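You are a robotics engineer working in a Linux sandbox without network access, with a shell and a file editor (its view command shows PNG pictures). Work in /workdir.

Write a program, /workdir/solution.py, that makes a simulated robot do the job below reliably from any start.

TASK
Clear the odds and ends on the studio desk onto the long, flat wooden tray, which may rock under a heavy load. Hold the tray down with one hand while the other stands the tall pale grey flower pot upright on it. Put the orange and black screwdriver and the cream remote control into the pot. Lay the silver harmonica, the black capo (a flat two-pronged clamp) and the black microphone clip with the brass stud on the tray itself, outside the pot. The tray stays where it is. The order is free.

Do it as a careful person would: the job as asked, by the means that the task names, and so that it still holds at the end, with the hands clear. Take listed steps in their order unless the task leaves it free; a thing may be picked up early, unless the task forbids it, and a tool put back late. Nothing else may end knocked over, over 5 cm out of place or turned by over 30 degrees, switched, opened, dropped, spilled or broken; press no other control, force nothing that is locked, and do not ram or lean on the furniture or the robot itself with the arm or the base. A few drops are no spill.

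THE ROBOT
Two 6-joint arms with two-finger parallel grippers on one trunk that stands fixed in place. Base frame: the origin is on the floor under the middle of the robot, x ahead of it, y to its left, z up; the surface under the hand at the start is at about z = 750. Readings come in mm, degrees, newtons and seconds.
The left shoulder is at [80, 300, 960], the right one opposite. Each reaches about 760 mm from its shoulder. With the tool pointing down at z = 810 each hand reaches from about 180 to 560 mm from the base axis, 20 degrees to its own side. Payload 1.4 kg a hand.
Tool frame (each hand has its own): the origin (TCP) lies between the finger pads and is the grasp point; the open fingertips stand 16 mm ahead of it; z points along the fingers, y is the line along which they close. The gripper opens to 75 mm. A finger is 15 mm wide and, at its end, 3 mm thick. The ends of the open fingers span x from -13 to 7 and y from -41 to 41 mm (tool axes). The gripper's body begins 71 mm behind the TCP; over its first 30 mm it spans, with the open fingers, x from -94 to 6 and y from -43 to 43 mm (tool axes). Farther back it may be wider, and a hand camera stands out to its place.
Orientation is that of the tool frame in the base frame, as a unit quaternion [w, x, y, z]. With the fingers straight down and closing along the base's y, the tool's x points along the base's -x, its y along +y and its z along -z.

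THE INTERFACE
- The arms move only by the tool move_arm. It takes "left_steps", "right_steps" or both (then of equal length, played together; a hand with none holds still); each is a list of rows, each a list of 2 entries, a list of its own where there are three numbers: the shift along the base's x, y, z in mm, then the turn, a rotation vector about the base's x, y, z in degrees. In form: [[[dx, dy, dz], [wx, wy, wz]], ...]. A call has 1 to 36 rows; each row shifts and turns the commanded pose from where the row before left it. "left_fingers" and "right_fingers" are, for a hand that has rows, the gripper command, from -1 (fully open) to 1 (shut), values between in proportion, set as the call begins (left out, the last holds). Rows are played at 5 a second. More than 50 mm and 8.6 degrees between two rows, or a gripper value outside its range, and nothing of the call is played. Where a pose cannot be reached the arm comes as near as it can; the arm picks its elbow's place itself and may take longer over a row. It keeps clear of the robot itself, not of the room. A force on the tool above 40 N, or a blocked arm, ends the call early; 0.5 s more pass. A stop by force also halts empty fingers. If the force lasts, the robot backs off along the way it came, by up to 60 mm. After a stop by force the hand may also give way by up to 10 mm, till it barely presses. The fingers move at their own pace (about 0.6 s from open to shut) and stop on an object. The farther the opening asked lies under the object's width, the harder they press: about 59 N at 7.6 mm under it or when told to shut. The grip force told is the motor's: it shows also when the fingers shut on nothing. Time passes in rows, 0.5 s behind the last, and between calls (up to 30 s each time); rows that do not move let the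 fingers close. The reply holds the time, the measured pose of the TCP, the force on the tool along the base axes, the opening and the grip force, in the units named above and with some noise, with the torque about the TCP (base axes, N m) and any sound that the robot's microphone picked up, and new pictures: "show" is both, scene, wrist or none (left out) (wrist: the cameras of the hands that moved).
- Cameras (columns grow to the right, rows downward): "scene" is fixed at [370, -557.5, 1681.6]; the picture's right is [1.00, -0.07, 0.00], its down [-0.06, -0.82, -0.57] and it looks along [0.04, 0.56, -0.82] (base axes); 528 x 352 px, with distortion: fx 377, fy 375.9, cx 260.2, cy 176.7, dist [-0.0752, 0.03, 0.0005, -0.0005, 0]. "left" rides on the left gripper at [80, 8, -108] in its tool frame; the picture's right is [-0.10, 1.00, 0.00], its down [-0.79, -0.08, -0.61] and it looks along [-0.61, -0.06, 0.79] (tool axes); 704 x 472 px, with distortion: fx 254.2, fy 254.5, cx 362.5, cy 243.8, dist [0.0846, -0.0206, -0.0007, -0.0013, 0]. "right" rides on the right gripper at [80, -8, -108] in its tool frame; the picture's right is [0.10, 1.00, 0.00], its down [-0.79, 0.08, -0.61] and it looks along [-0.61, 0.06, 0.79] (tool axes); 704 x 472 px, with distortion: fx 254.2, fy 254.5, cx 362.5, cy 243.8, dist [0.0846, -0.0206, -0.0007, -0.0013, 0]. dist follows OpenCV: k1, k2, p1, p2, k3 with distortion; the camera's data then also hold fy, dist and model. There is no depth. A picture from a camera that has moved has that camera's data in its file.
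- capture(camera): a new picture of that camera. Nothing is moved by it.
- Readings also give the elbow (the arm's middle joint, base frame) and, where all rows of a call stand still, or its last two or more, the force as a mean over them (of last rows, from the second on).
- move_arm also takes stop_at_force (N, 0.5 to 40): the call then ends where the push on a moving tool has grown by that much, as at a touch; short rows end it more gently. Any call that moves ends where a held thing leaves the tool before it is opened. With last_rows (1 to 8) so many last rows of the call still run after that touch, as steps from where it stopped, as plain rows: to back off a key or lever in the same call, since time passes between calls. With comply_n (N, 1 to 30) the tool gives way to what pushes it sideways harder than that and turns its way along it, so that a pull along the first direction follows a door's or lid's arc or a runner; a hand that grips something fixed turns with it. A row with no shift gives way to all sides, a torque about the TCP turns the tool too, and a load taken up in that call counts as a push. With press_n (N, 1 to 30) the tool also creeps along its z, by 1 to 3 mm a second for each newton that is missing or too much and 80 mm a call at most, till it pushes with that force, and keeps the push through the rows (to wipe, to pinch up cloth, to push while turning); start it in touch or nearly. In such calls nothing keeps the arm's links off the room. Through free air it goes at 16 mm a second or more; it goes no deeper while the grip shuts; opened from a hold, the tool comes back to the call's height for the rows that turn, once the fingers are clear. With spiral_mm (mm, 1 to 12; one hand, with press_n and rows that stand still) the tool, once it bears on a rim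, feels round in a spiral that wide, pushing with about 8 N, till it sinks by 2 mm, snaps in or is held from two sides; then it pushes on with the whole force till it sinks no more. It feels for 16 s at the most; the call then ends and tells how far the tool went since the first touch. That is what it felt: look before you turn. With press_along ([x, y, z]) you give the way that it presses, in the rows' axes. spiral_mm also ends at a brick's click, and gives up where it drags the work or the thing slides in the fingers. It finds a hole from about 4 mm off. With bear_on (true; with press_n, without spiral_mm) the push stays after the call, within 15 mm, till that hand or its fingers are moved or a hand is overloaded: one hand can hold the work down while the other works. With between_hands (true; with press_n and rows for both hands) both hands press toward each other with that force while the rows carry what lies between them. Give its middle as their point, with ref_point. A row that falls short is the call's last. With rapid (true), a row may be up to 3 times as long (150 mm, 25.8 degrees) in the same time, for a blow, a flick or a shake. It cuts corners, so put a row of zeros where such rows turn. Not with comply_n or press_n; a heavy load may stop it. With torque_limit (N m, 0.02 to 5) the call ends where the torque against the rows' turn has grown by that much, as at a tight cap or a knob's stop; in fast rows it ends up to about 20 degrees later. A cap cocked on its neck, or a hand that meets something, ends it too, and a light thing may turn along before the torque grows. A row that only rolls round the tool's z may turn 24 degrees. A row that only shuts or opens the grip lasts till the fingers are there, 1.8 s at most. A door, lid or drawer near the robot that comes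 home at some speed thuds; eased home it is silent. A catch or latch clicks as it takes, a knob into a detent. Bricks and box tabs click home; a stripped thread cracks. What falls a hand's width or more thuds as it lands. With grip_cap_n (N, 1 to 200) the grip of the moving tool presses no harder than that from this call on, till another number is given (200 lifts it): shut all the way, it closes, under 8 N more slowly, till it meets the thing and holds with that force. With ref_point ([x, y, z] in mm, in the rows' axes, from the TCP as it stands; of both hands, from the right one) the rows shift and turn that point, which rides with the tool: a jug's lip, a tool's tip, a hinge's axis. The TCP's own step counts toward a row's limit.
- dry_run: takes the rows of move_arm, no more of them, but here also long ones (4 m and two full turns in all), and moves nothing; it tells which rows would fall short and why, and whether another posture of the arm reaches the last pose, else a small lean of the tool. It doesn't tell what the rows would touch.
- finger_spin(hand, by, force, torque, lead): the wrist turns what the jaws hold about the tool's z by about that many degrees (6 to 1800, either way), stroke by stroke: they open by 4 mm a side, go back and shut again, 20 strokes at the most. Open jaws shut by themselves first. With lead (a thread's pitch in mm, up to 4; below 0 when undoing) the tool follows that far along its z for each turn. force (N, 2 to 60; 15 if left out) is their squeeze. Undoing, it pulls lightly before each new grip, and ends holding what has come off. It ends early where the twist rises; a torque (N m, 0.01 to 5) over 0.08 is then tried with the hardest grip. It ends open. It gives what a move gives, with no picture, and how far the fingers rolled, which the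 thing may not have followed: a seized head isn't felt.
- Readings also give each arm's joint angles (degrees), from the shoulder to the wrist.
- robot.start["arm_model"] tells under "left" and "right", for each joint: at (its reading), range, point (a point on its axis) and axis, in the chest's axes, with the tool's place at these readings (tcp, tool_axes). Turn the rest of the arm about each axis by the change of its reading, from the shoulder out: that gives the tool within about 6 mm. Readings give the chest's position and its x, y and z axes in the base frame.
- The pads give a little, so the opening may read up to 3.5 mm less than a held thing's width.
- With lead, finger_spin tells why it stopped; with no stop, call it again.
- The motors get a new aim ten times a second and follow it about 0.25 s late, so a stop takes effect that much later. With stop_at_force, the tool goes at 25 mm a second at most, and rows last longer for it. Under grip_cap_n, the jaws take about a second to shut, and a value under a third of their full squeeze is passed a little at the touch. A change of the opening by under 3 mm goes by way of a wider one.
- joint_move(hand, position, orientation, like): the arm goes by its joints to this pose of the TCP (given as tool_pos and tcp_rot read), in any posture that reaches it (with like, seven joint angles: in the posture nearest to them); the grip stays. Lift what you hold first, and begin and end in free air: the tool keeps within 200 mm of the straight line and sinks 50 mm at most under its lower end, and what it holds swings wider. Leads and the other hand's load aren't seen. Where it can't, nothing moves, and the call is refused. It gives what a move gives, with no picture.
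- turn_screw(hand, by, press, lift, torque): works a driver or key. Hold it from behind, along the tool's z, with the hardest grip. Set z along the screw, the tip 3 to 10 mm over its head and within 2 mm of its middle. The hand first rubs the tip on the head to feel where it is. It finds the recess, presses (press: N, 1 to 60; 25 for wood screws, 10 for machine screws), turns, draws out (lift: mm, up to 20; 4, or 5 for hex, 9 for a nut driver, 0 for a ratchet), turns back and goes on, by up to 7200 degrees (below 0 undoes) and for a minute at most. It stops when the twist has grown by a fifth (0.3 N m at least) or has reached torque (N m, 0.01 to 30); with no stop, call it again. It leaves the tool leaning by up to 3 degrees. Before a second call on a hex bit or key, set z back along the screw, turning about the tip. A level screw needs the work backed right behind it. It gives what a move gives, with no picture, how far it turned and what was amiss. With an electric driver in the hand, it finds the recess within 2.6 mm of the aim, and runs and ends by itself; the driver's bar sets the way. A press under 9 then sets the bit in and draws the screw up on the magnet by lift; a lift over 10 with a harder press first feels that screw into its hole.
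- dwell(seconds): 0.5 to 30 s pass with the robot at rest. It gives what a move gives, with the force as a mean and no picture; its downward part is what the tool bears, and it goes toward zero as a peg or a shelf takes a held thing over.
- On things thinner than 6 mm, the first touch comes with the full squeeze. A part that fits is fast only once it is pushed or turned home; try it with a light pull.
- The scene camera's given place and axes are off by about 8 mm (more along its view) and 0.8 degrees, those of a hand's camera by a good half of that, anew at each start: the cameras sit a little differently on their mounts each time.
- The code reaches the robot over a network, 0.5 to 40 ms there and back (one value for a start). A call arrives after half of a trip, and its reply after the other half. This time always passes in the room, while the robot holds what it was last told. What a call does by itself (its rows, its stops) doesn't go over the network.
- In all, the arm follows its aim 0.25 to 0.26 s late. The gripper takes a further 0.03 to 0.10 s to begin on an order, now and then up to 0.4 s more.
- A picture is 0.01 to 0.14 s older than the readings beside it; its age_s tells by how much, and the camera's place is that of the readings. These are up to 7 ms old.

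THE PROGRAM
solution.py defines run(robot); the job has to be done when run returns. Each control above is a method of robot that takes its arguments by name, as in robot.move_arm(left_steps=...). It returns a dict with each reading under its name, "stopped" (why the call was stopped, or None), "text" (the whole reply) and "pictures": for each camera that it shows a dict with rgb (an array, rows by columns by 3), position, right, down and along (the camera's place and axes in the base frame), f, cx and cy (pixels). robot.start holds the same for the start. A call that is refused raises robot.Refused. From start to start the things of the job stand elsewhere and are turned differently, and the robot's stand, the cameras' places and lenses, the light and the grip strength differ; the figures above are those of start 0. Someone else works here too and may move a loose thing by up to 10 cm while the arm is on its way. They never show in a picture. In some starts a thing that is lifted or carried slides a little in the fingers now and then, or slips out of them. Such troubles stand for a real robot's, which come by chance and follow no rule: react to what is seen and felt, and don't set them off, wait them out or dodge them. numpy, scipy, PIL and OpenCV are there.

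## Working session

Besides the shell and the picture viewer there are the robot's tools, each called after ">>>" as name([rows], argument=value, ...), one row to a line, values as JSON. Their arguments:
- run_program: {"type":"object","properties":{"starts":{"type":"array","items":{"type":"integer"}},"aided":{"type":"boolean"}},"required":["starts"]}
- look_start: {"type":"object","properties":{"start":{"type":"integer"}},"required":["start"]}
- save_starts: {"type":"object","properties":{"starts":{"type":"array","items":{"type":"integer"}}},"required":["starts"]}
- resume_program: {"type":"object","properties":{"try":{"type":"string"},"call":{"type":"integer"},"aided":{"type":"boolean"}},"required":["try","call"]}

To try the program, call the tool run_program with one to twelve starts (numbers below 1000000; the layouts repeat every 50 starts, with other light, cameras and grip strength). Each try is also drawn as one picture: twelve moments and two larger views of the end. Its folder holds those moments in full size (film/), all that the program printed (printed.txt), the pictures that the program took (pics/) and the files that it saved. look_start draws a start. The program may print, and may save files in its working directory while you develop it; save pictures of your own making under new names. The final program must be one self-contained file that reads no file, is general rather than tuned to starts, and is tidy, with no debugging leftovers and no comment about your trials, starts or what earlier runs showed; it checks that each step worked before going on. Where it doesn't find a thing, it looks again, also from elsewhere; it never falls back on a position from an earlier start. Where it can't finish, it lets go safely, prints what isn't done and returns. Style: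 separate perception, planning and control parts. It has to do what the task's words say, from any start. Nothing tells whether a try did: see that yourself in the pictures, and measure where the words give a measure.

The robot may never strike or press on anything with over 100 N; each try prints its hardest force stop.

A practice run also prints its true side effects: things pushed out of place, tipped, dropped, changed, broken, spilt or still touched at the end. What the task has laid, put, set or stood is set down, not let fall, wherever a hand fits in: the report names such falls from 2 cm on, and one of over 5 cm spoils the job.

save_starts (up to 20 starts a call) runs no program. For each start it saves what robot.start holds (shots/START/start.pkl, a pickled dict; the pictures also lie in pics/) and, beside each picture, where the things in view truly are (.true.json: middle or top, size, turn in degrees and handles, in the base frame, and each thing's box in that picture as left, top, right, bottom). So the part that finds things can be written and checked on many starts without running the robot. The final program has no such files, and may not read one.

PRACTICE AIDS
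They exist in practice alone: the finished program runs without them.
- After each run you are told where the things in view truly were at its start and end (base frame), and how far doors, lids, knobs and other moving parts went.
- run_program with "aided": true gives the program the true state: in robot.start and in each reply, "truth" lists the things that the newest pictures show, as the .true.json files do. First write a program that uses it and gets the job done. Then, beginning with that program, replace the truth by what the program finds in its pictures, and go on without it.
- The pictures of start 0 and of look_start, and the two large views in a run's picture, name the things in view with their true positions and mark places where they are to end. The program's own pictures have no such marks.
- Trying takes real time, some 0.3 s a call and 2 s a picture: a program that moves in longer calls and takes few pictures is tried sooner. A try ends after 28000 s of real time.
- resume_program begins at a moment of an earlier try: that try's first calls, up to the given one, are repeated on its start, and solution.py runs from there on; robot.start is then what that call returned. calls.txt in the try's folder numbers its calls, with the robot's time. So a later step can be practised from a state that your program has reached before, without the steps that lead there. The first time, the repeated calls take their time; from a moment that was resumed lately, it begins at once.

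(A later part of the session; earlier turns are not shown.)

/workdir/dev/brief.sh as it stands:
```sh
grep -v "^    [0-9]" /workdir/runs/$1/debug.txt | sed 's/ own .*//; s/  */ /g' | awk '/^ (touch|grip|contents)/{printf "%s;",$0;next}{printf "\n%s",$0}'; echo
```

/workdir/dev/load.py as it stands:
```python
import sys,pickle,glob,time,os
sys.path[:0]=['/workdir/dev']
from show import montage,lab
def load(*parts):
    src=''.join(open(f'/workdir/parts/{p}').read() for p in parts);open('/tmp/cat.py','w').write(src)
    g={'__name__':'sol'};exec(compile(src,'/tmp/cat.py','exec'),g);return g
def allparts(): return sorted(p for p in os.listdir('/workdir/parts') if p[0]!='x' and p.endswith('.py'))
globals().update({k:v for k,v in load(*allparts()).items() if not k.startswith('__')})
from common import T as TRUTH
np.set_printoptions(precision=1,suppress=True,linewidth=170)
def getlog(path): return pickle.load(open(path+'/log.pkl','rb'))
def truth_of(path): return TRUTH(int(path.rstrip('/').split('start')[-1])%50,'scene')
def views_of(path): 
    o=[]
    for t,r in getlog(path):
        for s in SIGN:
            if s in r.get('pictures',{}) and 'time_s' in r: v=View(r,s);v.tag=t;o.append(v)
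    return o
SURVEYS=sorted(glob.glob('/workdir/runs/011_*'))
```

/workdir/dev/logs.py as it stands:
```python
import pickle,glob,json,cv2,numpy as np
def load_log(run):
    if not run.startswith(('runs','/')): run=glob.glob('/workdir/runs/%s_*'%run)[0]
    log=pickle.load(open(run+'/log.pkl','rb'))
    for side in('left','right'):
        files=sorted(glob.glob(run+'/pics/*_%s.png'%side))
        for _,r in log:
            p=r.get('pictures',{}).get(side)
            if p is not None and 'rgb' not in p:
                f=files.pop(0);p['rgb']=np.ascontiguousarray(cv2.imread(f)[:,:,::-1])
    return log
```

```bash
cd /workdir && for s in 87 88 95; do echo == $s; sh dev/brief.sh 024_start$s | grep -v "v0$" | grep -v '^ !!' | cut -c1-130; done
```

```text
== 87

tray [453.3 -9. -0. 349.8] -1 [array([345. , 372.1]), array([389. , 414.5])]
 find pot [ 622.3 -169. 0. ] q0.81 v0 pic 8
plan harmonica (-110, 14) left 2.3 w28 o58 skew0 [385 260 769 y8 l12 t4] 12.2s
 find harmonica [393.9 263.5 8. ] q0.70 v0 pic 10 touch -1.5; grip 27.9 of 28; touch 0.9;
 find harmonica [467.9 169.6 4.6] q0.65 v0 pic 23
plan clip (-110, 14) left 1.7 w55 o75 skew0 [501 256 766 y-91 l0 t0] 1.9s
 find clip [503. 259.8 0.4] q0.82 v0 pic 24 touch 2.6; grip 54.5 of 55; touch 2.0;
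 find clip [477.8 122.2 -1.3] q0.78 v0 pic 37
plan capo (-110, 14) right 0.7 w9 o30 skew0 [557 -60 770 y77 l6 t-16] 3.4s
 find capo [578. -48.2 -1.6] q0.81 v0 pic 39 touch 0.0; grip 8.1 of 9;
Setback: the capo slipped out
Setback: stopped in row 2 (right hand): the held thing left the tool; the commanded pose is now the measured one
 find capo [581. -63.2 -3.2] q0.87 v0 pic 50
plan capo (-110, 14) left -0.1 w9 o30 skew0 [561 -66 773 y-104 l29 t24] 6.6s
 find capo [580.9 -64.7 -3.2] q0.85 v0 pic 51
plan capo (-110, 14) left -0.1 w9 o30 skew0 [561 -67 773 y-104 l29 t24] 3.7s
 find capo [580.1 -64.7 -3.2] q0.87 v0 pic 53 touch 0.3; grip 7.8 of 9; touch 4.2;
 find capo [466.6 43.9 87.2] q0.87 v0 pic 66
plan pot (-110, 14) right 1.9 w9 o52 skew0 [598 -104 915 y20 l42 t0] 4.3s touch 0.9;
 find pot [ 620.3 -167.4 0. ] q0.79 v0 pic 71 grip 9.3 of 9; touch 1.4;
 find pot [ 473.1 -117.1 0. ] q0.63 v0 pic 85 contents 0.000 0.005;
plan remote (-110, 14) right 2.3 w34 o49 skew0 [386 -275 767 y90 l12 t0] 8.4s
 find remote [ 387. -315. 89.2] q0.86 v0 pic 86 touch -0.4; grip 32.9 of 34;
Setback: stopped in row 8 (right hand): the held thing left the tool; the commanded pose is now the measured one
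 find pot [ 472.7 -116.5 0. ] q0.69 v0 pic 96 contents 0.000 0.007;
 find pot [ 471.6 -118.1 0. ] q0.71 v0 pic 97 contents 0.000 0.004;
 find remote [ 389.5 -309.5 91.1] q0.87 v0 pic 98
plan remote (-110, 14) right 2.2 w34 o60 skew10 [386 -263 769 y-78 l12 t4] 9.4s
 find remote [ 388.8 -312.5 91.1] q0.86 v0 pic 99 touch -1.9; grip 33.3 of 34;
 find pot [ 472.1 -118.1 0. ] q0.73 v0 pic 113 contents 0.000 0.141;
plan screwdriver (-110, 14) left 1.5 w32 o58 skew0 [577 64 777 y-86 l12 t20] 12.7s
 find screwdriver [578.6 140. 93.5] q0.71 v0 pic 115 touch 1.2; grip 32.6 of 32;
 find pot [ 473.2 -116.2 0. ] q0.57 v0 pic 130 contents 0.051 0.202;
 verify harmonica [467.9 169.6 4.6] q0.65 v0 LOST
 verify clip [477.8 122.2 -1.3] q0.78 v0 LOST
 verify capo [466.9 40.3 87.2] q0.87 v0 
 find clip [438.5 111.9 -2.9] q0.76 v0 pic 133
 find harmonica [466.8 168. 7.4] q0.60 v0 pic 134
 find harmonica [471.8 165.1 7.4] q0.59 v0 pic 135
 find harmonica [467.4 168. 6.6] q0.53 v0 pic 136
 find harmonica [466.2 165.1 184.5] q0.60 v0 pic 137
 find harmonica [418.5 360.1 88.1] q0.48 v0 pic 138
 find harmonica [465.2 166.4 12.6] q0.50 v0 pic 140
 find harmonica [454.5 323. -1.3] q0.47 v0 pic 142
 find harmonica [460. 175. 8.6] q0.53 v0 pic 144
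 find harmonica [ 555.1 -286.6 179.3] q0.51 v0 pic 145
 find harmonica [ 548. -285.5 0. ] q0.40 v0 pic 146
 find harmonica [ 586.7 -344.5 90. ] q0.47 v0 pic 147
 find harmonica [ 352.4 -476. 89.3] q0.60 v0 pic 148
All is done.
== 88

tray [445.9 -9.8 -0.1 343.8] -1 [array([392. , 394.3]), array([390., 407.])]
plan harmonica (-110, 14) left 2.5 w28 o58 skew0 [383 274 766 y-89 l0 t0] 17.8s
 find harmonica [381. 267. 90.] q0.72 v0 pic 8 touch -1.2; grip 27.3 of 28; touch -0.2;
 find harmonica [453.5 181. 0.7] q0.63 v0 pic 21
plan clip (-110, 14) left 1.8 w52 o75 skew0 [505 259 768 y-12 l0 t-4] 2.4s
 find clip [508.5 250.4 169.6] q0.80 v0 pic 22 touch -1.4; grip 51.1 of 52;
Setback: stopped in row 8 (left hand): the held thing left the tool; the commanded pose is now the measured one
 find clip [491.2 216. 192. ] q0.83 v0 pic 33
plan clip (-110, 14) left 1.1 w55 o75 skew0 [490 229 772 y-78 l17 t-8] 6.4s
 find clip [490.5 215.9 186.2] q0.72 v0 pic 34 touch -2.4; grip 54.8 of 55;
Setback: stopped in row 9 (left hand): the held thing left the tool; the commanded pose is now the measured one
 find clip [441.2 126.2 180. ] q0.84 v0 pic 45
plan clip (-110, 14) left 1.2 w55 o75 skew0 [441 134 775 y-90 l-12 t0] 0.9s
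 find clip [442. 126.3 178.6] q0.86 v0 pic 46 touch -0.9; grip 54.3 of 55; touch -0.1;
 find clip [ 458.9 115.3 -175.2] q0.86 v0 pic 59
plan capo (-110, 14) right 0.9 w9 o30 skew0 [550 -63 770 y77 l12 t-12] 3.9s
 find capo [568.4 -54.3 -0.3] q0.79 v0 pic 61 touch -3.1; grip 8.0 of 9; touch -1.4;
 find capo [458.2 50. -1.7] q0.81 v0 pic 74
plan pot (-110, 14) right 1.9 w9 o52 skew0 [600 -107 915 y20 l42 t0] 1.5s touch -1.5;
 find pot [ 629.1 -168.4 0. ] q0.82 v0 pic 80 grip 7.5 of 9; touch 7.7;
 find pot [ 460.4 -115.9 0. ] q0.77 v0 pic 94 contents 0.000 0.004;
plan remote (-110, 14) right 2.4 w34 o60 skew0 [380 -308 769 y-87 l24 t-4] 3.2s
 find remote [ 382.4 -363.7 94.1] q0.89 v0 pic 95 touch 0.7; grip 33.4 of 34;
 find pot [ 461.5 -115.5 0. ] q0.84 v0 pic 109 contents 0.000 0.138;
plan screwdriver (-110, 14) left 2.7 w32 o58 skew0 [575 169 771 y88 l-24 t-8] 4.9s
 find screwdriver [577.6 92. 269. ] q0.76 v0 pic 111 touch -1.1; grip 33.4 of 32;
 find pot [ 461.4 -113.6 0. ] q0.77 v0 pic 129 contents 0.059 0.175;
 verify harmonica [451.1 173.5 -8.6] q0.65 v0 
 verify clip [ 458.8 115.8 -175.2] q0.85 v0 
 verify capo [456.7 49. -1.7] q0.86 v0 
All is done.
== 95

tray [399.4 40.3 -0. 297.1] -1 [array([368. , 383.3]), array([373., 380.])]
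 find pot [ 574.7 -119.3 0. ] q0.66 v0 pic 8
plan harmonica (-110, 14) left 2.0 w28 o58 skew0 [314 316 767 y3 l24 t0] 13.9s
 find harmonica [352. 317.1 5.3] q0.60 v0 pic 10 touch 0.7; grip 27.3 of 28; touch 1.9;
 find harmonica [417.5 229.8 4.4] q0.73 v0 pic 23
plan clip (-110, 14) left 2.2 w52 o75 skew0 [524 303 766 y103 l0 t0] 3.0s
 find clip [515.3 305.8 97.9] q0.78 v0 pic 24 touch 3.6; grip 50.8 of 52;
Setback: stopped in row 11 (left hand): the held thing left the tool; the commanded pose is now the measured one
 find clip [509.2 155.6 324. ] q0.70 v0 pic 35
plan clip (-110, 14) left -1.0 w55 o75 skew10 [508 152 772 y-116 l17 t-8] 1.3s
 find clip [506.4 155.4 140. ] q0.64 v0 pic 36
plan clip (-110, 14) left -0.0 w55 o75 skew10 [513 161 772 y-119 l-12 t-8] 4.7s
 find clip [504.6 148.7 132. ] q0.63 v0 pic 37
plan clip (-110, 14) left -1.3 w55 o75 skew-10 [507 153 769 y31 l6 t-4] 1.0s
 find clip [512.2 158.6 326. ] q0.70 v0 pic 38
plan clip (-110, 14) left -0.7 w52 o75 skew10 [499 147 784 y-23 l12 t28] 1.2s
 find clip [510.9 156.8 324.6] q0.67 v0 pic 39 touch 2.9; grip 50.8 of 52; touch -0.1;
 find clip [420.8 167.4 -10.1] q0.78 v0 pic 52
plan capo (-110, 14) left 0.7 w43 o66 skew12 [525 8 769 y-79 l29 t4] 2.4s
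 find capo [524.7 2. -1.6] q0.86 v0 pic 53 touch 2.4; grip 43.1 of 43; touch 1.7;
 find capo [422.8 79.1 -1.9] q0.83 v0 pic 66
plan pot (-110, 14) right 1.8 w9 o52 skew0 [545 -56 915 y25 l42 t0] 2.3s touch 2.4;
 find pot [ 570.8 -121.3 0. ] q0.65 v0 pic 71 grip 9.2 of 9; touch 9.6;
 find pot [415.6 -66.7 0. ] q0.65 v0 pic 85 contents 0.000 0.011;
plan remote (-110, 14) right 2.1 w34 o60 skew0 [338 -291 771 y-85 l17 t8] 18.7s
 find remote [ 339.7 -251.2 95. ] q0.86 v0 pic 86 touch -2.1; grip 33.1 of 34;
 find pot [414.8 -66.7 0. ] q0.64 v0 pic 99 contents 0.000 0.171;
plan screwdriver (-110, 14) left 2.7 w32 o58 skew0 [530 221 771 y88 l-29 t-8] 8.7s
 find screwdriver [530.7 142.1 269.1] q0.78 v0 pic 101 touch 2.5; grip 33.0 of 32;
 find pot [413.9 -64.6 0. ] q0.57 v0 pic 118 contents 0.028 0.185;
 verify harmonica [417.5 229.8 4.4] q0.73 v0 LOST
 verify clip [424.7 166.3 -10.1] q0.82 v0 
 verify capo [422.7 75.6 -1.1] q0.86 v0 
 find harmonica [412.5 226.4 4.4] q0.56 v0 pic 121
 find harmonica [412.7 227.1 4. ] q0.55 v0 pic 122
 find harmonica [413.2 226.5 2.6] q0.57 v0 pic 123
 find harmonica [413.9 226.5 4.4] q0.54 v0 pic 124
 find harmonica [402. 373. 0.] q0.54 v0 pic 125
 find harmonica [401. 371. -2.6] q0.53 v0 pic 126
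 find harmonica [566.8 44.7 89.4] q0.37 v0 pic 127
 find harmonica [413.9 237.1 4.4] q0.44 v0 pic 128
 find harmonica [ 438.4 -238.1 5.3] q0.38 v0 pic 130
 find harmonica [ 434. -242. 0.] q0.43 v0 pic 131
 find harmonica [ 400.4 -276. 90. ] q0.47 v0 pic 132
 find harmonica [ 535.5 -274.9 90.7] q0.48 v0 pic 133
All is done.
```

```bash
cd /workdir && cat dev/snap.py dev/data.py | head -90; ls cache | head -30; ls cache | wc -l; ls runs/024_start105/pics | grep png | tr '\n' ' '
```

```text
# the desk as a try knew it at some call, for trying the present planner on it
from world import *
import types,replay as rp
def snap(run,n):
    run=glob.glob('/workdir/runs/*'+run)[0];f='/workdir/cache/snap_%s_%d.pkl'%(run.split('/')[-1],n)
    if not os.path.exists(f):
        import io,contextlib
        with contextlib.redirect_stdout(io.StringIO()): g,J=rp.replay(run,n+1,run+'/solution.py')
        D=J.desk
        pickle.dump(dict(C={**D.calibration.__dict__,'views':[dict(side=v.side,q=v.q,own_error=v.own_error) for v in D.calibration.views]},W=D.wood_seen,O=D.other_seen,things={n:(t.place,t.ground,[x is t.parts for x in g['SHAPES'][n]].index(True)) for n,t in D.things.items()}),open(f,'wb'))
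    d=pickle.load(open(f,'rb'));D=Desk.__new__(Desk);C=D.calibration=Calibration.__new__(Calibration);C.__dict__.update(d['C'])
    C.views=[types.SimpleNamespace(**v) for v in C.views];D.wood_seen,D.other_seen,D.lost=d['W'],d['O'],set()
    D.things={n:Thing(n,SHAPES[n][v],p,gr,.9) for n,(p,gr,v) in d['things'].items()}
    return D
def plan_pic(D,gs=(),centre=None,half=130,zoom=3):
    H=D.heights();im=cv2.applyColorMap(np.uint8(np.clip((H-DESK)*6,0,255)),cv2.COLORMAP_VIRIDIS)[:,:,::-1]
    im=np.ascontiguousarray(cv2.resize(im,None,fx=zoom*2,fy=zoom*2,interpolation=cv2.INTER_NEAREST));px=lambda P:np.int32((plan_pixels(P)+.5)*zoom*2)
    if 'pot' in D.things: cv2.polylines(im,[px(D.things['pot'].solids[0][24:])],True,(255,255,255))
    cv2.polylines(im,[px(np.array([[D.front,-600,0],[D.front,600,0]]))],False,(255,255,255))
    for g in gs:
        for p in px(apply(g.pose,hand_points(g.opening,[0,8,16])[0][:-24])): cv2.circle(im,tuple(p.tolist()),2,(255,0,0),-1)
    c=px(np.array(centre));h=half*zoom;im=cv2.copyMakeBorder(im,h,h,h,h,0);return im[c[1]:c[1]+2*h,c[0]:c[0]+2*h][::-1,::-1]
def gtext(g): return g and '%s %.1f w%d o%d skew%d %s'%(g.side,g.score,g.width,g.opening,g.skew,describe(g.pose))
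if __name__=='__main__':
    ims=[]
    for a in sys.argv[1:]:
        run,n,name=a.split(',');D=snap(run,int(n));t0=time.time();p=plan_transfer(D,name,LAYOUTS[0]);g=p and p[0];print(a,gtext(g),'%.1fs'%(time.time()-t0))
        for s in SIGN: print('   best',gtext(next(grasps(Obstacles(D,s),D.things[name],()),None)))
        ims.append(plan_pic(D,[g] if g else [],D.things[name].place))
    montage(ims,len(ims),'/workdir/pics/v.png',600)
# calibrated pictures of past tries, cached
from load import *
from logs import load_log
cv2.setNumThreads(1)
os.makedirs('/workdir/cache',exist_ok=True)
def runs(*keys): return sorted(r for r in glob.glob('/workdir/runs/0*') if os.path.exists(r+'/log.pkl') and r.split('/')[-1]>'011' and (not keys or any(k in r+'.' for k in keys)))
def name(run): return run.split('/')[-1].replace('_start','s')
def get(run,only=None):
    if '/' not in run: run=runs(run+'.')[0]
    log=load_log(run);P=[(i,t,r,s) for i,(t,r) in enumerate(log) for s in SIGN if s in r.get('pictures',{})];f='/workdir/cache/'+name(run)+'.pkl'
    if not os.path.exists(f):
        C=Calibration([View(r,s) for _,_,r,s in P[:8]]);errs=[v.error for v in C.views];scenes=[C.scene]*8
        for _,_,r,s in P[8:]:
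            v=View(r,s);C.add(v);errs.append(v.error);scenes.append(C.scene);v.tint=v.light=v.usable=None
        pickle.dump(({k:v for k,v in C.__dict__.items() if k!='views'},errs,scenes),open(f,'wb'))
    d,errs,scenes=pickle.load(open(f,'rb'));C=Calibration.__new__(Calibration);C.__dict__.update(d);C.scene=scenes[0];V=[]
    for k,((i,t,r,s),e,sc) in enumerate(zip(P,errs,scenes)):
        if only and not only(k,i,t): continue
        v=View(r,s);C.error=lambda *a:e;C.prepare(v);v.index,v.tag,v.tray,v.k=i,t,sc[:3],k;V.append(v)
    C.__dict__.pop("error",0);C.views=V[:8]
    return C,V
def warm(run): get(run,lambda *a:False)
def pmap(f,a):
    from multiprocessing import Pool
    with Pool(2,maxtasksperchild=2) as p: return p.map(f,a,1)
def draw(view,things,crop=None):
    im=np.ascontiguousarray(view.lens['rgb']).copy()
    for t in things:
        for s in t.solids:
            px=view.project(s)
            if abs(px).max()<3000: cv2.polylines(im,[cv2.convexHull((px*8).astype(np.int32))],True,(255,0,255),1,16,3)
            if t.name=='pot': cv2.polylines(im,[(px[24:]*8).astype(np.int32)],True,(255,0,0),1,16,3)
    return im
if __name__=='__main__': pmap(warm,runs())
011s23.pkl
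011s36.pkl
011s39.pkl
011s4.pkl
011s44.pkl
011s9.pkl
013s5.pkl
014s1.pkl
014s3.pkl
014s4.pkl
014s9.pkl
015s1.pkl
015s10.pkl
015s25.pkl
015s36.pkl
015s39.pkl
015s44.pkl
018s110.pkl
018s52.pkl
018s56.pkl
018s57.pkl
018s61.pkl
018s62.pkl
018s63.pkl
018s86.pkl
020s128.pkl
021s106.pkl
021s160.pkl
021s54.pkl
021s59.pkl
39
000_left.png 000_right.png 000_scene.png 001_left.png 002_left.png 003_left.png 005_right.png 006_right.png 007_right.png 011_right.png 014_left.png 031_left.png 032_left.png 049_left.png 052_right.png 068_right.png 075_right.png 092_right.png 093_right.png 107_right.png 110_left.png 129_right.png 132_left.png 133_left.png 134_left.png 136_left.png 137_left.png 138_left.png 139_left.png 142_right.png 143_right.png 144_right.png 146_right.png 147_right.png 148_right.png 151_left.png 152_left.png 153_left.png 154_left.png 155_left.png 156_left.png 158_left.png 160_right.png 161_right.png 162_right.png 164_right.png 165_right.png 167_right.png 168_right.png 169_right.png 170_right.png 171_right.png 172_right.png 173_right.png 175_right.png 177_left.png 178_left.png 179_left.png 180_left.png 181_left.png 183_left.png 184_left.png 185_left.png 186_left.png 187_left.png 188_left.png 189_left.png 191_left.png 200_left.png 201_left.png 203_left.png 204_left.png 205_left.png 206_left.png 216_left.png 217_left.png 219_left.png 228_left.png 229_left.png 
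```

```bash
cd /workdir && ls && wc -l parts/* && cat parts/c_things.py
```

```text
cache
dev
parts
parts_015
parts_017
parts_018
parts_019
parts_022
parts_023
parts_024
parts_024pre
pics
runs
shots
solution.py
start0
   130 parts/a_geom.py
   375 parts/b_view.py
   307 parts/c_things.py
   134 parts/d_desk.py
   477 parts/e_plan.py
   163 parts/f_control.py
   334 parts/g_task.py
    40 parts/x_ctrl0.py
    42 parts/x_exp1.py
    27 parts/x_exp2.py
    14 parts/x_exp3.py
    73 parts/x_log.py
  2116 total


# =============================================================================
# Perception: the things, found by matching their shapes and colours in the pictures
# =============================================================================

POT_HEIGHT, POT_RADIUS, POT_FOOT, POT_WALL, POT_FLOOR = 185.0, 73.0, 60.0, 8.0, 9.0
CIRCLE = turn(2, np.arange(0, 360, 15.0))[..., 0]


def rod(start, end, radius):
    """Corners of a round bar."""
    start, end = np.array(start, float), np.array(end, float)
    across = np.linalg.svd((end - start)[None])[2][1:]
    ring = radius * CIRCLE[::2, :2] @ across
    return np.vstack([start + ring, end + ring])


def along_edges(corners):
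    """Points on the lines from the first half of a part's corners to the second half."""
    return np.linspace(*np.split(corners, 2), 7).reshape(-1, 3)


def capo_parts(hand):
    parts = [("black", box_corners((10, 18), (-35, 27), (0, 12))), ("black", rod((21, -34, 6), (21, 31, 6), 5)),
             ("black", rod((-24, 31, 6), (24, 31, 6), 5)), ("black", rod((-7, 27, 6), (-19, -31, 6), 4.5)),
             ("metal", rod((-7, 27, 6), (-7, 27, 13), 6))]
    return [(look, corners * [1, hand, 1]) for look, corners in parts]


def clip_parts(roll):
    """A tube that is open on one side, with the stud on its wall."""
    arc = turn(0, np.linspace(130, 410, 11))[..., 1]
    walls = [np.vstack([radius * arc[k:k + 3] + [x, 0, 0] for x in (-27.5, 27.5) for radius in (14, 17.5)])
             for k in range(0, 10, 2)]
    parts = [("black", wall) for wall in walls] + [("warm", rod((0, -17, 0), (0, -34, 0), 7.5))]
    return [(look, corners @ turn(0, roll).T + [0, 0, 17]) for look, corners in parts]


# For each thing the ways it can lie; each is a list of convex parts (look, corners) over the origin.
SHAPES = {
    "pot": [[("grey", np.vstack([POT_FOOT * CIRCLE, POT_RADIUS * CIRCLE + POT_HEIGHT * UP]))]],
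    "screwdriver": [[("metal", rod((-10, 0, 15), (102, 0, 13), 3)), ("warm", rod((-101, 0, 15), (-88, 0, 15), 14)),
                     ("warm", rod((-32, 0, 15), (-11, 0, 15), 13)), ("black", rod((-88, 0, 15), (-32, 0, 15), 16))]],
    "clip": [clip_parts(0), clip_parts(-60)],
    "capo": [capo_parts(1), capo_parts(-1)],
    "remote": [[("cream", box_corners((-55, 55), (-17, 17), (0, 11)))]],
    "harmonica": [[("metal", box_corners((-51, 51), (-14, 14), (0, 20)))]],
    "tablet": [[("teal", box_corners((-48, 48), (-102, 102), (4, 5)) @ turn(1, -42).T + 59 * UP)]],
}
UPRIGHT = ("pot", "tablet")
CELL = 2.0
PLAN_ORIGIN = np.array([250.0, -640])
PLAN = grid(PLAN_ORIGIN[0] + CELL * np.arange(280), PLAN_ORIGIN[1] + CELL * np.arange(620))


def ramp(x, low, high):
    return np.clip((x - low) / (high - low), 0, 1)


def fill(image, pixels, value):
    cv2.fillConvexPoly(image, cv2.convexHull(np.round(pixels * 8).astype(np.int32)), value, shift=3)


def plan_pixels(points):
    return (points[..., 1::-1] - PLAN_ORIGIN[::-1]) / CELL


def plan_cell(points):
    return tuple(np.clip(np.round((points[..., k] - PLAN_ORIGIN[k]) / CELL), 0, PLAN.shape[k] - 1).astype(int)
                 for k in (0, 1))


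def on_tray(tray, points, margin=0.0):
    return (abs((points[..., :2] - tray[:2]) @ turn(2, tray[2])[:2, :2]) < TRAY_HALF - margin).all(-1)


def ground_under(tray, points):
    return np.where(on_tray(tray, points), BOARD, DESK)


class Thing:
    """A thing that lies at place (x, y, yaw) on a surface of height ground."""

    def __init__(self, name, parts, place, ground, quality=0.0):
        self.name, self.parts, self.quality = name, parts, quality
        self.place, self.ground = np.array(place, float), ground
        self.pose = flat_pose(self.place, ground)
        self.solids = [apply(self.pose, corners) for _, corners in parts]
        self.looks = ["ground"] + sorted({look for look, _ in parts})

    def at(self, place, ground=None):
        return Thing(self.name, self.parts, place, self.ground if ground is None else ground, self.quality)

    def overlaps(self, other):
        """Whether the two cover a common patch of the ground."""
        outlines = [[cv2.convexHull(np.float32(solid[:, :2])) for solid in thing.solids] for thing in (self, other)]
        return any(cv2.intersectConvexConvex(a, b)[0] > 30 for a, b in itertools.product(*outlines))


class Sight:
    """A view with its pixels sorted by look, each from 0 to 1, and with its edges."""

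    def __init__(self, view, tray, front):
        self.view, self.camera, self.usable = view, view.camera(), view.usable.copy()
        below = view.trace(DESK)
        self.over_desk = (below[..., 0] > front).astype(np.float32)
        board = on_tray(tray, below, -1) | on_tray(tray, view.trace(LIP - 3), -1)
        tint, light = view.tint, view.light - np.float32(0.25) * board
        pale = np.maximum(board, 0.85 * ramp(light, -0.05, 0.2))  # the tray's wood, and glare on the desk
        neutral = ramp(tint, 0.15 + 0.22 * pale, 0.35 + 0.12 * pale)
        dark, warm = ramp(-light, 0.45, 0.95), ramp(-tint, 0.1, 0.3)
        wood = (1 - neutral) * (1 - dark) * (1 - warm)
        shadow = ramp(-tint, -0.14, -0.08) * (1 - warm) * ramp(light, -1.3, -1.0)
        bluish = ramp(tint, 0.55, 0.65)
        self.edge_distances = view.edge_distances()
        self.looks = {
            "wood": np.maximum(wood, shadow),
            "warm": warm,
            "teal": ramp(tint, 0.75, 0.95),
            "ground": (1 - neutral) * (1 - warm) * (1 - 0.25 * dark) * ramp(light, -1.7, -1.2),
            "metal": (1 - wood) * (1 - warm) * (1 - 0.7 * bluish * ramp(-light, 0.1, 0.5)) * (1 - 0.4 * dark),
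            "black": np.maximum(dark * (1 - warm), neutral * ramp(-light, 0.0, 0.4)),
            "cream": neutral * ramp(light, -0.3, 0.1),
            "grey": neutral * ramp(light, -0.9, -0.5) * ramp(-tint, -0.85, -0.7),
            "plain": (ramp(tint, 0.25, 0.4) * ramp(-tint, -0.95, -0.8) * ramp(view.light, -1.5, -1.1)
                      * ramp(self.edge_distances.min(0), -2, 2)),
        }

    def project(self, points):
        return self.view.project(points, self.camera)

    def pixels_per_mm(self, points):
        return self.view.lens["f"] / np.linalg.norm(points - self.camera[:3, 3], axis=-1)

    def hide(self, things):
        """Leaves out the pixels of things that are accounted for."""
        self.usable = self.view.usable.copy()
        for points in (along_edges(solid) for thing in things for solid in thing.solids):
            pixels = self.project(points[(points - self.camera[:3, 3]) @ self.camera[:3, 2] > 10])
            if len(pixels):
                fill(self.usable, np.vstack([pixels + d for d in 2 * CIRCLE[::6, :2]]), 0)

    def share_seen(self, thing):
        points = np.vstack([along_edges(solid) for solid in thing.solids])
        return self.view.sample(self.usable, self.project(points)).mean()

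    def on_edge(self, pixels, along, tolerance):
        """How nearly each pixel lies on an edge that runs in the given direction."""
        count, rows, columns = self.edge_distances.shape
        way = np.round(np.arctan2(along[..., 1], along[..., 0]) / np.pi * count) % count
        stacked = np.stack([pixels[..., 0], np.clip(pixels[..., 1], 0, rows - 1) + way * rows], -1)
        return bell(View.sample(self.edge_distances.reshape(-1, columns), stacked), tolerance)

    def tally(self, thing, band):
        """Matching and usable pixels of the thing's outline, of a band of ground round it, and of each of its looks."""
        outlines = [self.project(solid) for solid in thing.solids]
        scales = self.pixels_per_mm(np.array([solid.mean(0) for solid in thing.solids]))
        rim = band * int(np.clip(4.3 * scales[0], 2, 7))
        low = np.maximum(np.vstack(outlines).min(0).astype(int) - rim - 1, 0)
        high = np.minimum(np.vstack(outlines).max(0).astype(int) + rim + 2, self.usable.shape[::-1])
        counts = np.zeros((len(thing.looks) + 1, 2))
        if (high > low).all():
            window = np.s_[low[1]:high[1], low[0]:high[0]]
            labels, usable = np.zeros((high - low)[::-1], np.uint8), self.usable[window]
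            for k in np.argsort(scales):
                fill(labels, outlines[k] - low, 1 + thing.looks.index(thing.parts[k][0]))
            for contour in cv2.findContours(labels, cv2.RETR_EXTERNAL, cv2.CHAIN_APPROX_NONE)[0]:
                pixels, weights = contour[:, 0] + low, usable[contour[:, 0, 1], contour[:, 0, 0]]
                along = np.roll(pixels, 3, 0) - np.roll(pixels, -3, 0)
                counts[0] += weights @ self.on_edge(pixels, along, 1 + scales[0]), weights.sum()
            around = cv2.dilate(labels, np.ones((2 * rim + 1,) * 2, np.uint8)) > 0
            labels[around & (labels == 0) & (self.over_desk[window] > 0)] = 1
            for k, look in enumerate(thing.looks, 1):
                weights = usable[labels == k]
                counts[k] = weights @ self.looks[look][window][labels == k], weights.sum()
        return counts


def agreement(sights, thing, band=1):
    """How well the pictures bear the thing out, from 0 to 1; a wide band of ground round it counts double."""
    counts = sum(sight.tally(thing, band) for sight in sights)
    shares, sizes = np.log(0.03 + 0.97 * counts[:, 0] / (counts[:, 1] + 10)), np.sqrt(counts[2:, 1]) + 1e-6
    weights = {"pot": (0.2, 0.3, 0.7), "tablet": (0, 0, 1)}.get(thing.name, (0.3, 0.3 * min(band, 2), 0.6))
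    return np.exp(weights @ np.r_[shares[:2], sizes @ shares[2:] / sizes.sum()])


def fit(sights, thing, steps=(4, 2, 1, 0.5)):
    """The thing moved to where it agrees best with the pictures that show it."""
    seen = [(sight.share_seen(thing), sight) for sight in sights]
    sights = [sight for share, sight in seen if share > 0.3]
    sights = sorted(sights, key=lambda sight: np.linalg.norm(sight.camera[:3, 3] - thing.pose[:3, 3]))[:4]
    thing = thing.at(thing.place)
    thing.quality = agreement(sights, thing) if sights else 0.0
    length = np.linalg.norm(np.vstack(thing.solids)[:, :2] - thing.place[:2], axis=1).max()
    ways = np.diag([1, 1, 70 / length])[:2 if thing.name in UPRIGHT else 3] @ turn(2, thing.place[2]).T
    for step in steps if sights else ():
        for _ in range(8):
            start = thing
            for way in np.vstack([ways, -ways]):
                trial = thing.at(thing.place + step * way)
                trial.quality = agreement(sights, trial)
                thing = trial if trial.quality > thing.quality else thing
            if thing is start:
                break
    if sights and thing.name != "pot":
        thing.quality = agreement(sights, thing, 4) * max(share for share, _ in seen) ** 0.3
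    return thing


def rim_scores(sight, centres, step):
    """How well a picture shows the pot's rim at these places: two edges round a grey and plain mouth."""
    rings = np.array([POT_RADIUS + 0.5, POT_RADIUS - 5, 55, 33])[:, None, None] * CIRCLE
    rim, mouth = np.split(sight.project(centres[:, None] + rings.reshape(-1, 3)), 2, 1)
    rim_seen, mouth_seen = View.sample(sight.usable, rim), View.sample(sight.usable, mouth)
    loops = rim.reshape(len(rim), 2, -1, 2)
    along = (np.roll(loops, 1, 2) - np.roll(loops, -1, 2)).reshape(rim.shape)
    edges = sight.on_edge(rim, along, 0.8 + (0.8 + 0.6 * step) * sight.pixels_per_mm(centres)[:, None])
    plain = View.sample(sight.looks["plain"], mouth)
    edge_share = (edges * rim_seen).sum(1) / np.maximum(rim_seen.sum(1), 36)
    return edge_share * (plain * mouth_seen).sum(1) / np.maximum(mouth_seen.sum(1), 24)


def search_rim(sight, tray, allowed):
    """The best matches for the pot's rim over the allowed cells of the plan."""
    spots, found = PLAN[::2, ::2][allowed[::2, ::2]], []
    centres = spots + (ground_under(tray, spots) + POT_HEIGHT)[:, None] * UP
    scores = rim_scores(sight, centres, 4)
    for _ in range(6):
        centre = centres[np.argmax(scores)]
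        scores[np.linalg.norm(centres - centre, axis=1) < 10] = 0
        for step in (1.6, 0.5):
            trials = centre + box_corners(*[step * np.arange(-4, 5)] * 3)
            fine = rim_scores(sight, trials, step - 0.5)
            centre = trials[np.argmax(fine)]
        found.append(Thing("pot", SHAPES["pot"][0], [*centre[:2], 0], ground_under(tray, centre), fine.max()))
    return found


def pot_contents(sight, pot):
    """Measures of what lies in the pot: the share of orange in its mouth, and of edges that cross its round inside."""
    circle = turn(2, np.arange(0, 360, 1.5))[..., 0]
    levels = [(radius, POT_FLOOR) for radius in range(12, 52, 4)]
    levels += [(52 + height / 16, height) for height in range(14, 110, 8)]
    rings = np.concatenate([radius * circle + height * UP for radius, height in levels])
    rings = sight.project(apply(pot.pose, rings)).reshape(len(levels), -1, 2)
    along = np.roll(rings, 1, 1) - np.roll(rings, -1, 1)
    along *= 1.5 / np.linalg.norm(along, axis=-1, keepdims=True)
    steps = abs(View.sample(sight.view.light, rings + along) - View.sample(sight.view.light, rings - along))
    mouth = np.concatenate([radius * circle + POT_HEIGHT * UP for radius in range(4, 66, 4)])
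    mouth = sight.project(apply(pot.pose, mouth))
    return (View.sample(sight.looks["warm"] * sight.view.usable, mouth).mean(),
            (ramp(steps, 0.06, 0.12) * (View.sample(sight.view.usable, rings) > 0.9)).mean())


def plan_view(sights, looks, heights):
    """The looks as seen from above at the given heights; steep and near views count most."""
    points = PLAN + np.asarray(heights)[..., None] * UP
    sums, total = {look: 0 for look in looks}, 0
    for sight in sights:
        rays, pixels = sight.camera[:3, 3] - points, sight.project(points)
        usable = View.sample(sight.usable, pixels)
        weight = usable * np.clip(rays[..., 2], 0, None) ** 3 / (rays ** 2).sum(-1) ** 2.5 * 9e4
        total = total + weight
        for look in looks:
            sums[look] = sums[look] + weight * View.sample(sight.looks[look], pixels)
    return {look: ((sums[look] + 0.004) / (total + 0.01)).astype(np.float32) for look in looks}


def candidates(sights, name, parts, tray, allowed, count):
    """The likeliest places of a shape, by sliding its outline over the plan view."""
    height = {"pot": 15, "tablet": 60}.get(name, np.vstack([corners for _, corners in parts])[:, 2].mean())
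    ground = ground_under(tray, PLAN)
    looks = ["ground"] + [look for look, _ in parts]
    maps = {look: cv2.resize(image, None, fx=0.5, fy=0.5, interpolation=cv2.INTER_AREA)
            for look, image in plan_view(sights, set(looks), ground + height).items()}
    yaws = [0.0] if name in UPRIGHT else np.arange(0, 180 if len(parts) == 1 else 360, 12.0)
    scores, size = [], 62
    for yaw in yaws:
        labels = np.zeros((2 * size, 2 * size), np.uint8)
        for k, (_, corners) in enumerate(parts):
            corners = corners[corners[:, 2] < 1] if name == "pot" else corners
            fill(labels, (corners @ turn(2, yaw).T)[:, 1::-1] / CELL + size + 0.5, k + 2)
        near, far = (cv2.dilate(labels, np.ones((n, n), np.uint8)) > 0 for n in (3, 11))
        labels[far & ~near] = 1
        areas = np.array([(labels == k + 1).sum() for k in range(len(looks))]) + 1
        weights = np.r_[0.4 * (name != "tablet"), 0.6 * np.sqrt(areas[1:]) / np.sqrt(areas[1:]).sum()] / areas
        score = 0
        for look, image in maps.items():
            kernel = sum(weights[k] * (labels == k + 1) for k in range(len(looks)) if looks[k] == look)
            score = score + cv2.filter2D(image, -1, 4 * cv2.resize(kernel, (size, size), interpolation=cv2.INTER_AREA))
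        scores.append(score)
    spots, scores, found = PLAN[::2, ::2, :2] + CELL / 2, np.array(scores) * allowed[::2, ::2], []
    for _ in range(count):
        k, i, j = np.unravel_index(np.argmax(scores), scores.shape)
        found.append(Thing(name, parts, np.r_[spots[i, j], yaws[k]], ground[2 * i, 2 * j]))
        alike = abs((np.array(yaws) - yaws[k] + 180) % 360 - 180) < 50
        scores[alike, max(i - 5, 0):i + 6, max(j - 5, 0):j + 6] = 0
    return found


def search(sights, name, tray, allowed):
    """The best matches for a thing in the allowed cells of the plan."""
    rough = [fit(sights, thing, (4,)) for parts in SHAPES[name]
             for thing in candidates(sights, name, parts, tray, allowed, 4)]
    rough.sort(key=lambda thing: -thing.quality)
    return [fit(sights, thing, (2, 1, 0.5)) for thing in rough[:4]]
```

```bash
cd /workdir && cat parts/d_desk.py
```

```text
# The agreement from which a match is taken at once; DOUBT less will do where no look shows a better one.
SURE = {"pot": 0.58, "screwdriver": 0.54, "clip": 0.62, "capo": 0.63, "remote": 0.66, "harmonica": 0.61, "tablet": 0.6}
DOUBT = 0.08
CLUTTER_LEVELS = ((3, 11), (12, 21), (22, 35))

# Fixed equipment that stands taller than the clutter, from the desk's front edge (x) and the tablet's middle (y).
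EQUIPMENT = [((278, 395), (-122, 126), 35), ((297, 395), (-122, 126), 50), ((312, 395), (-122, 126), 80),
             ((345, 395), (-122, 126), 112), ((372, 900), (-900, 900), 50), ((470, 900), (-900, 900), 700),
             ((165, 900), (325, 900), 50), ((60, 900), (480, 900), 250), ((120, 900), (-900, -495), 50)]
BOOM_MICROPHONE = np.linspace([63, -500, 1089], [90, -760, 1128], 8), 36.0


class Desk:
    """What is known of the desk: the tray, the things on it and the clutter between them.

    A thing that is lost stays in things at its likeliest place, so that the arms keep clear of that.
    """

    def __init__(self, views):
        self.calibration, self.things, self.lost = Calibration(views), {}, set()
        self.wood_seen, self.other_seen = np.zeros((2, len(CLUTTER_LEVELS)) + PLAN.shape[:2], np.float32)
        sights = [self.sight(view) for view in views]
        for name in SHAPES:
            thing = self.match(name, sights)
            if not self.accept(thing):
                self.things[name] = thing
        for sight in sights:
            self.note_clutter(sight)

    @property
    def tray(self):
        return self.calibration.tray

    @property
    def front(self):
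        return self.calibration.scene[3]

    @staticmethod
    def behind_cells(sight, image):
        """What an image shows through each cell of the plan, at each of the clutter's levels."""
        rays, image = sight.camera[:3, 3] - PLAN - DESK * UP, image * sight.usable
        in_range = np.linalg.norm(rays, axis=-1) < np.minimum(3 * rays[..., 2], 480)
        levels = [View.sample(image, sight.project(PLAN + (DESK + level) * UP)) for level, _ in CLUTTER_LEVELS]
        return in_range * np.stack(levels)

    def sight(self, view):
        """Sorts a picture by look; a cell is free at a height once some picture has shown wood through it."""
        sight = Sight(view, self.tray, self.front)
        self.wood_seen = np.maximum(self.wood_seen, self.behind_cells(sight, sight.looks["wood"]))
        return sight

    def found(self, but=None):
        return [thing for name, thing in self.things.items() if name != but and name not in self.lost]

    def note_clutter(self, sight):
        sight.hide(self.found())
        self.other_seen = np.maximum(self.other_seen, self.behind_cells(sight, 1 - sight.looks["wood"]))

    def likelihood(self, name):
        """How likely a thing is in each cell: on the desk, not amid something much wider, on wood if it has moved."""
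        x, y = PLAN[..., 0], PLAN[..., 1]
        cells = (x > self.front) & (x < self.front + 400) & (abs(y - self.tray[1]) < 560)
        covered = ((self.wood_seen[0] < 0.6) & ~on_tray(self.tray, PLAN)).astype(np.uint8)
        bulky = cv2.morphologyEx(covered, cv2.MORPH_OPEN, cv2.getStructuringElement(cv2.MORPH_ELLIPSE, (35, 35)))
        weights = cells * (1 - 0.15 * bulky * (name not in UPRIGHT))
        if name in self.things and self.things[name].quality > SURE[name]:
            far = np.linalg.norm(PLAN[..., :2] - self.things[name].place[:2], axis=-1) > 160
            weights = weights * (1 - 0.15 * far * covered)
        return weights

    def match(self, name, sights):
        """A thing at the place that suits the pictures best: near where it was, or else anywhere."""
        known, weights, found = self.things.get(name), self.likelihood(name), []
        for sight in sights:
            sight.hide(self.found(name))
        if name == "pot" and len(sights) == 1:
            found = search_rim(sights[0], self.tray, weights > 0)
        else:
            if known is not None:
                found = [fit(sights, known, (6, 3, 1.5, 0.7))]
            if known is None or name in self.lost or found[0].quality < SURE[name] + 0.04:
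                found += search(sights, name, self.tray, weights > 0)
        for thing in found:
            if known is None or np.linalg.norm(thing.place[:2] - known.place[:2]) > 15:
                thing.quality *= weights[plan_cell(thing.place)]
        return max(found, key=lambda thing: thing.quality)

    def accept(self, thing, doubt=0.0):
        """Takes a match for the thing's place if it is good enough, or else counts the thing as lost."""
        if thing.quality < SURE[thing.name] - doubt:
            self.lost.add(thing.name)
            return False
        self.lost.discard(thing.name)
        self.things[thing.name] = thing
        for layer in self.other_seen:
            for solid in thing.solids:
                fill(layer, plan_pixels(solid[:, None] + 6 * CIRCLE[::3]).reshape(-1, 2), 0)
        return True

    def verify(self, name, sight):
        """Counts a thing as lost unless the picture shows it about where it was."""
        sight.hide(self.found(name))
        self.accept(fit([sight], self.things[name]), DOUBT)

    def is_recognised(self):
        """Whether the two landmarks, the tray and the tablet, have been found."""
        return self.calibration.shows_tray() and self.accept(self.things["tablet"], DOUBT)

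    def anchor(self):
        return np.array([self.front, self.things["tablet"].place[1], 0])

    def heights(self, without=()):
        """The plan of everything that stands on the desk but the pot: the height of its top in each cell."""
        heights = np.full(PLAN.shape[:2], DESK, np.float32)
        standing, square = ~on_tray(self.tray, PLAN, -2) & (PLAN[..., 0] > self.front + 12), np.ones((3, 3), np.uint8)
        for wood, other, (_, top) in zip(self.wood_seen, self.other_seen, CLUTTER_LEVELS):
            solid = cv2.morphologyEx((standing & (wood < 0.7) & (other > 0.5)).astype(np.uint8), cv2.MORPH_OPEN, square)
            _, labels, stats, _ = cv2.connectedComponentsWithStats(cv2.morphologyEx(solid, cv2.MORPH_CLOSE, square))
            standing = (labels > 0) & (stats[labels, 4] * CELL ** 2 > 1200)
            heights[standing] = DESK + top
        lip = self.calibration.lip_side * (TRAY_HALF[0] - np.array([0, LIP_WIDTH]))
        long = (-TRAY_HALF[1], TRAY_HALF[1])
        solids = [apply(flat_pose(self.tray, 0.0), box_corners(x, long, [top]))
                  for x, top in (((-75, 75), BOARD), (lip, LIP))]
        solids += [box_corners(x, y, [DESK + top]) + self.anchor() for x, y, top in EQUIPMENT]
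        solids += [solid for name, thing in self.things.items() if name not in (*UPRIGHT, *without)
                   for solid in thing.solids]
        for solid in solids:
            layer = np.zeros_like(heights)
            fill(layer, plan_pixels(solid), float(solid[:, 2].max()))
            heights = np.maximum(heights, layer)
        return heights
```

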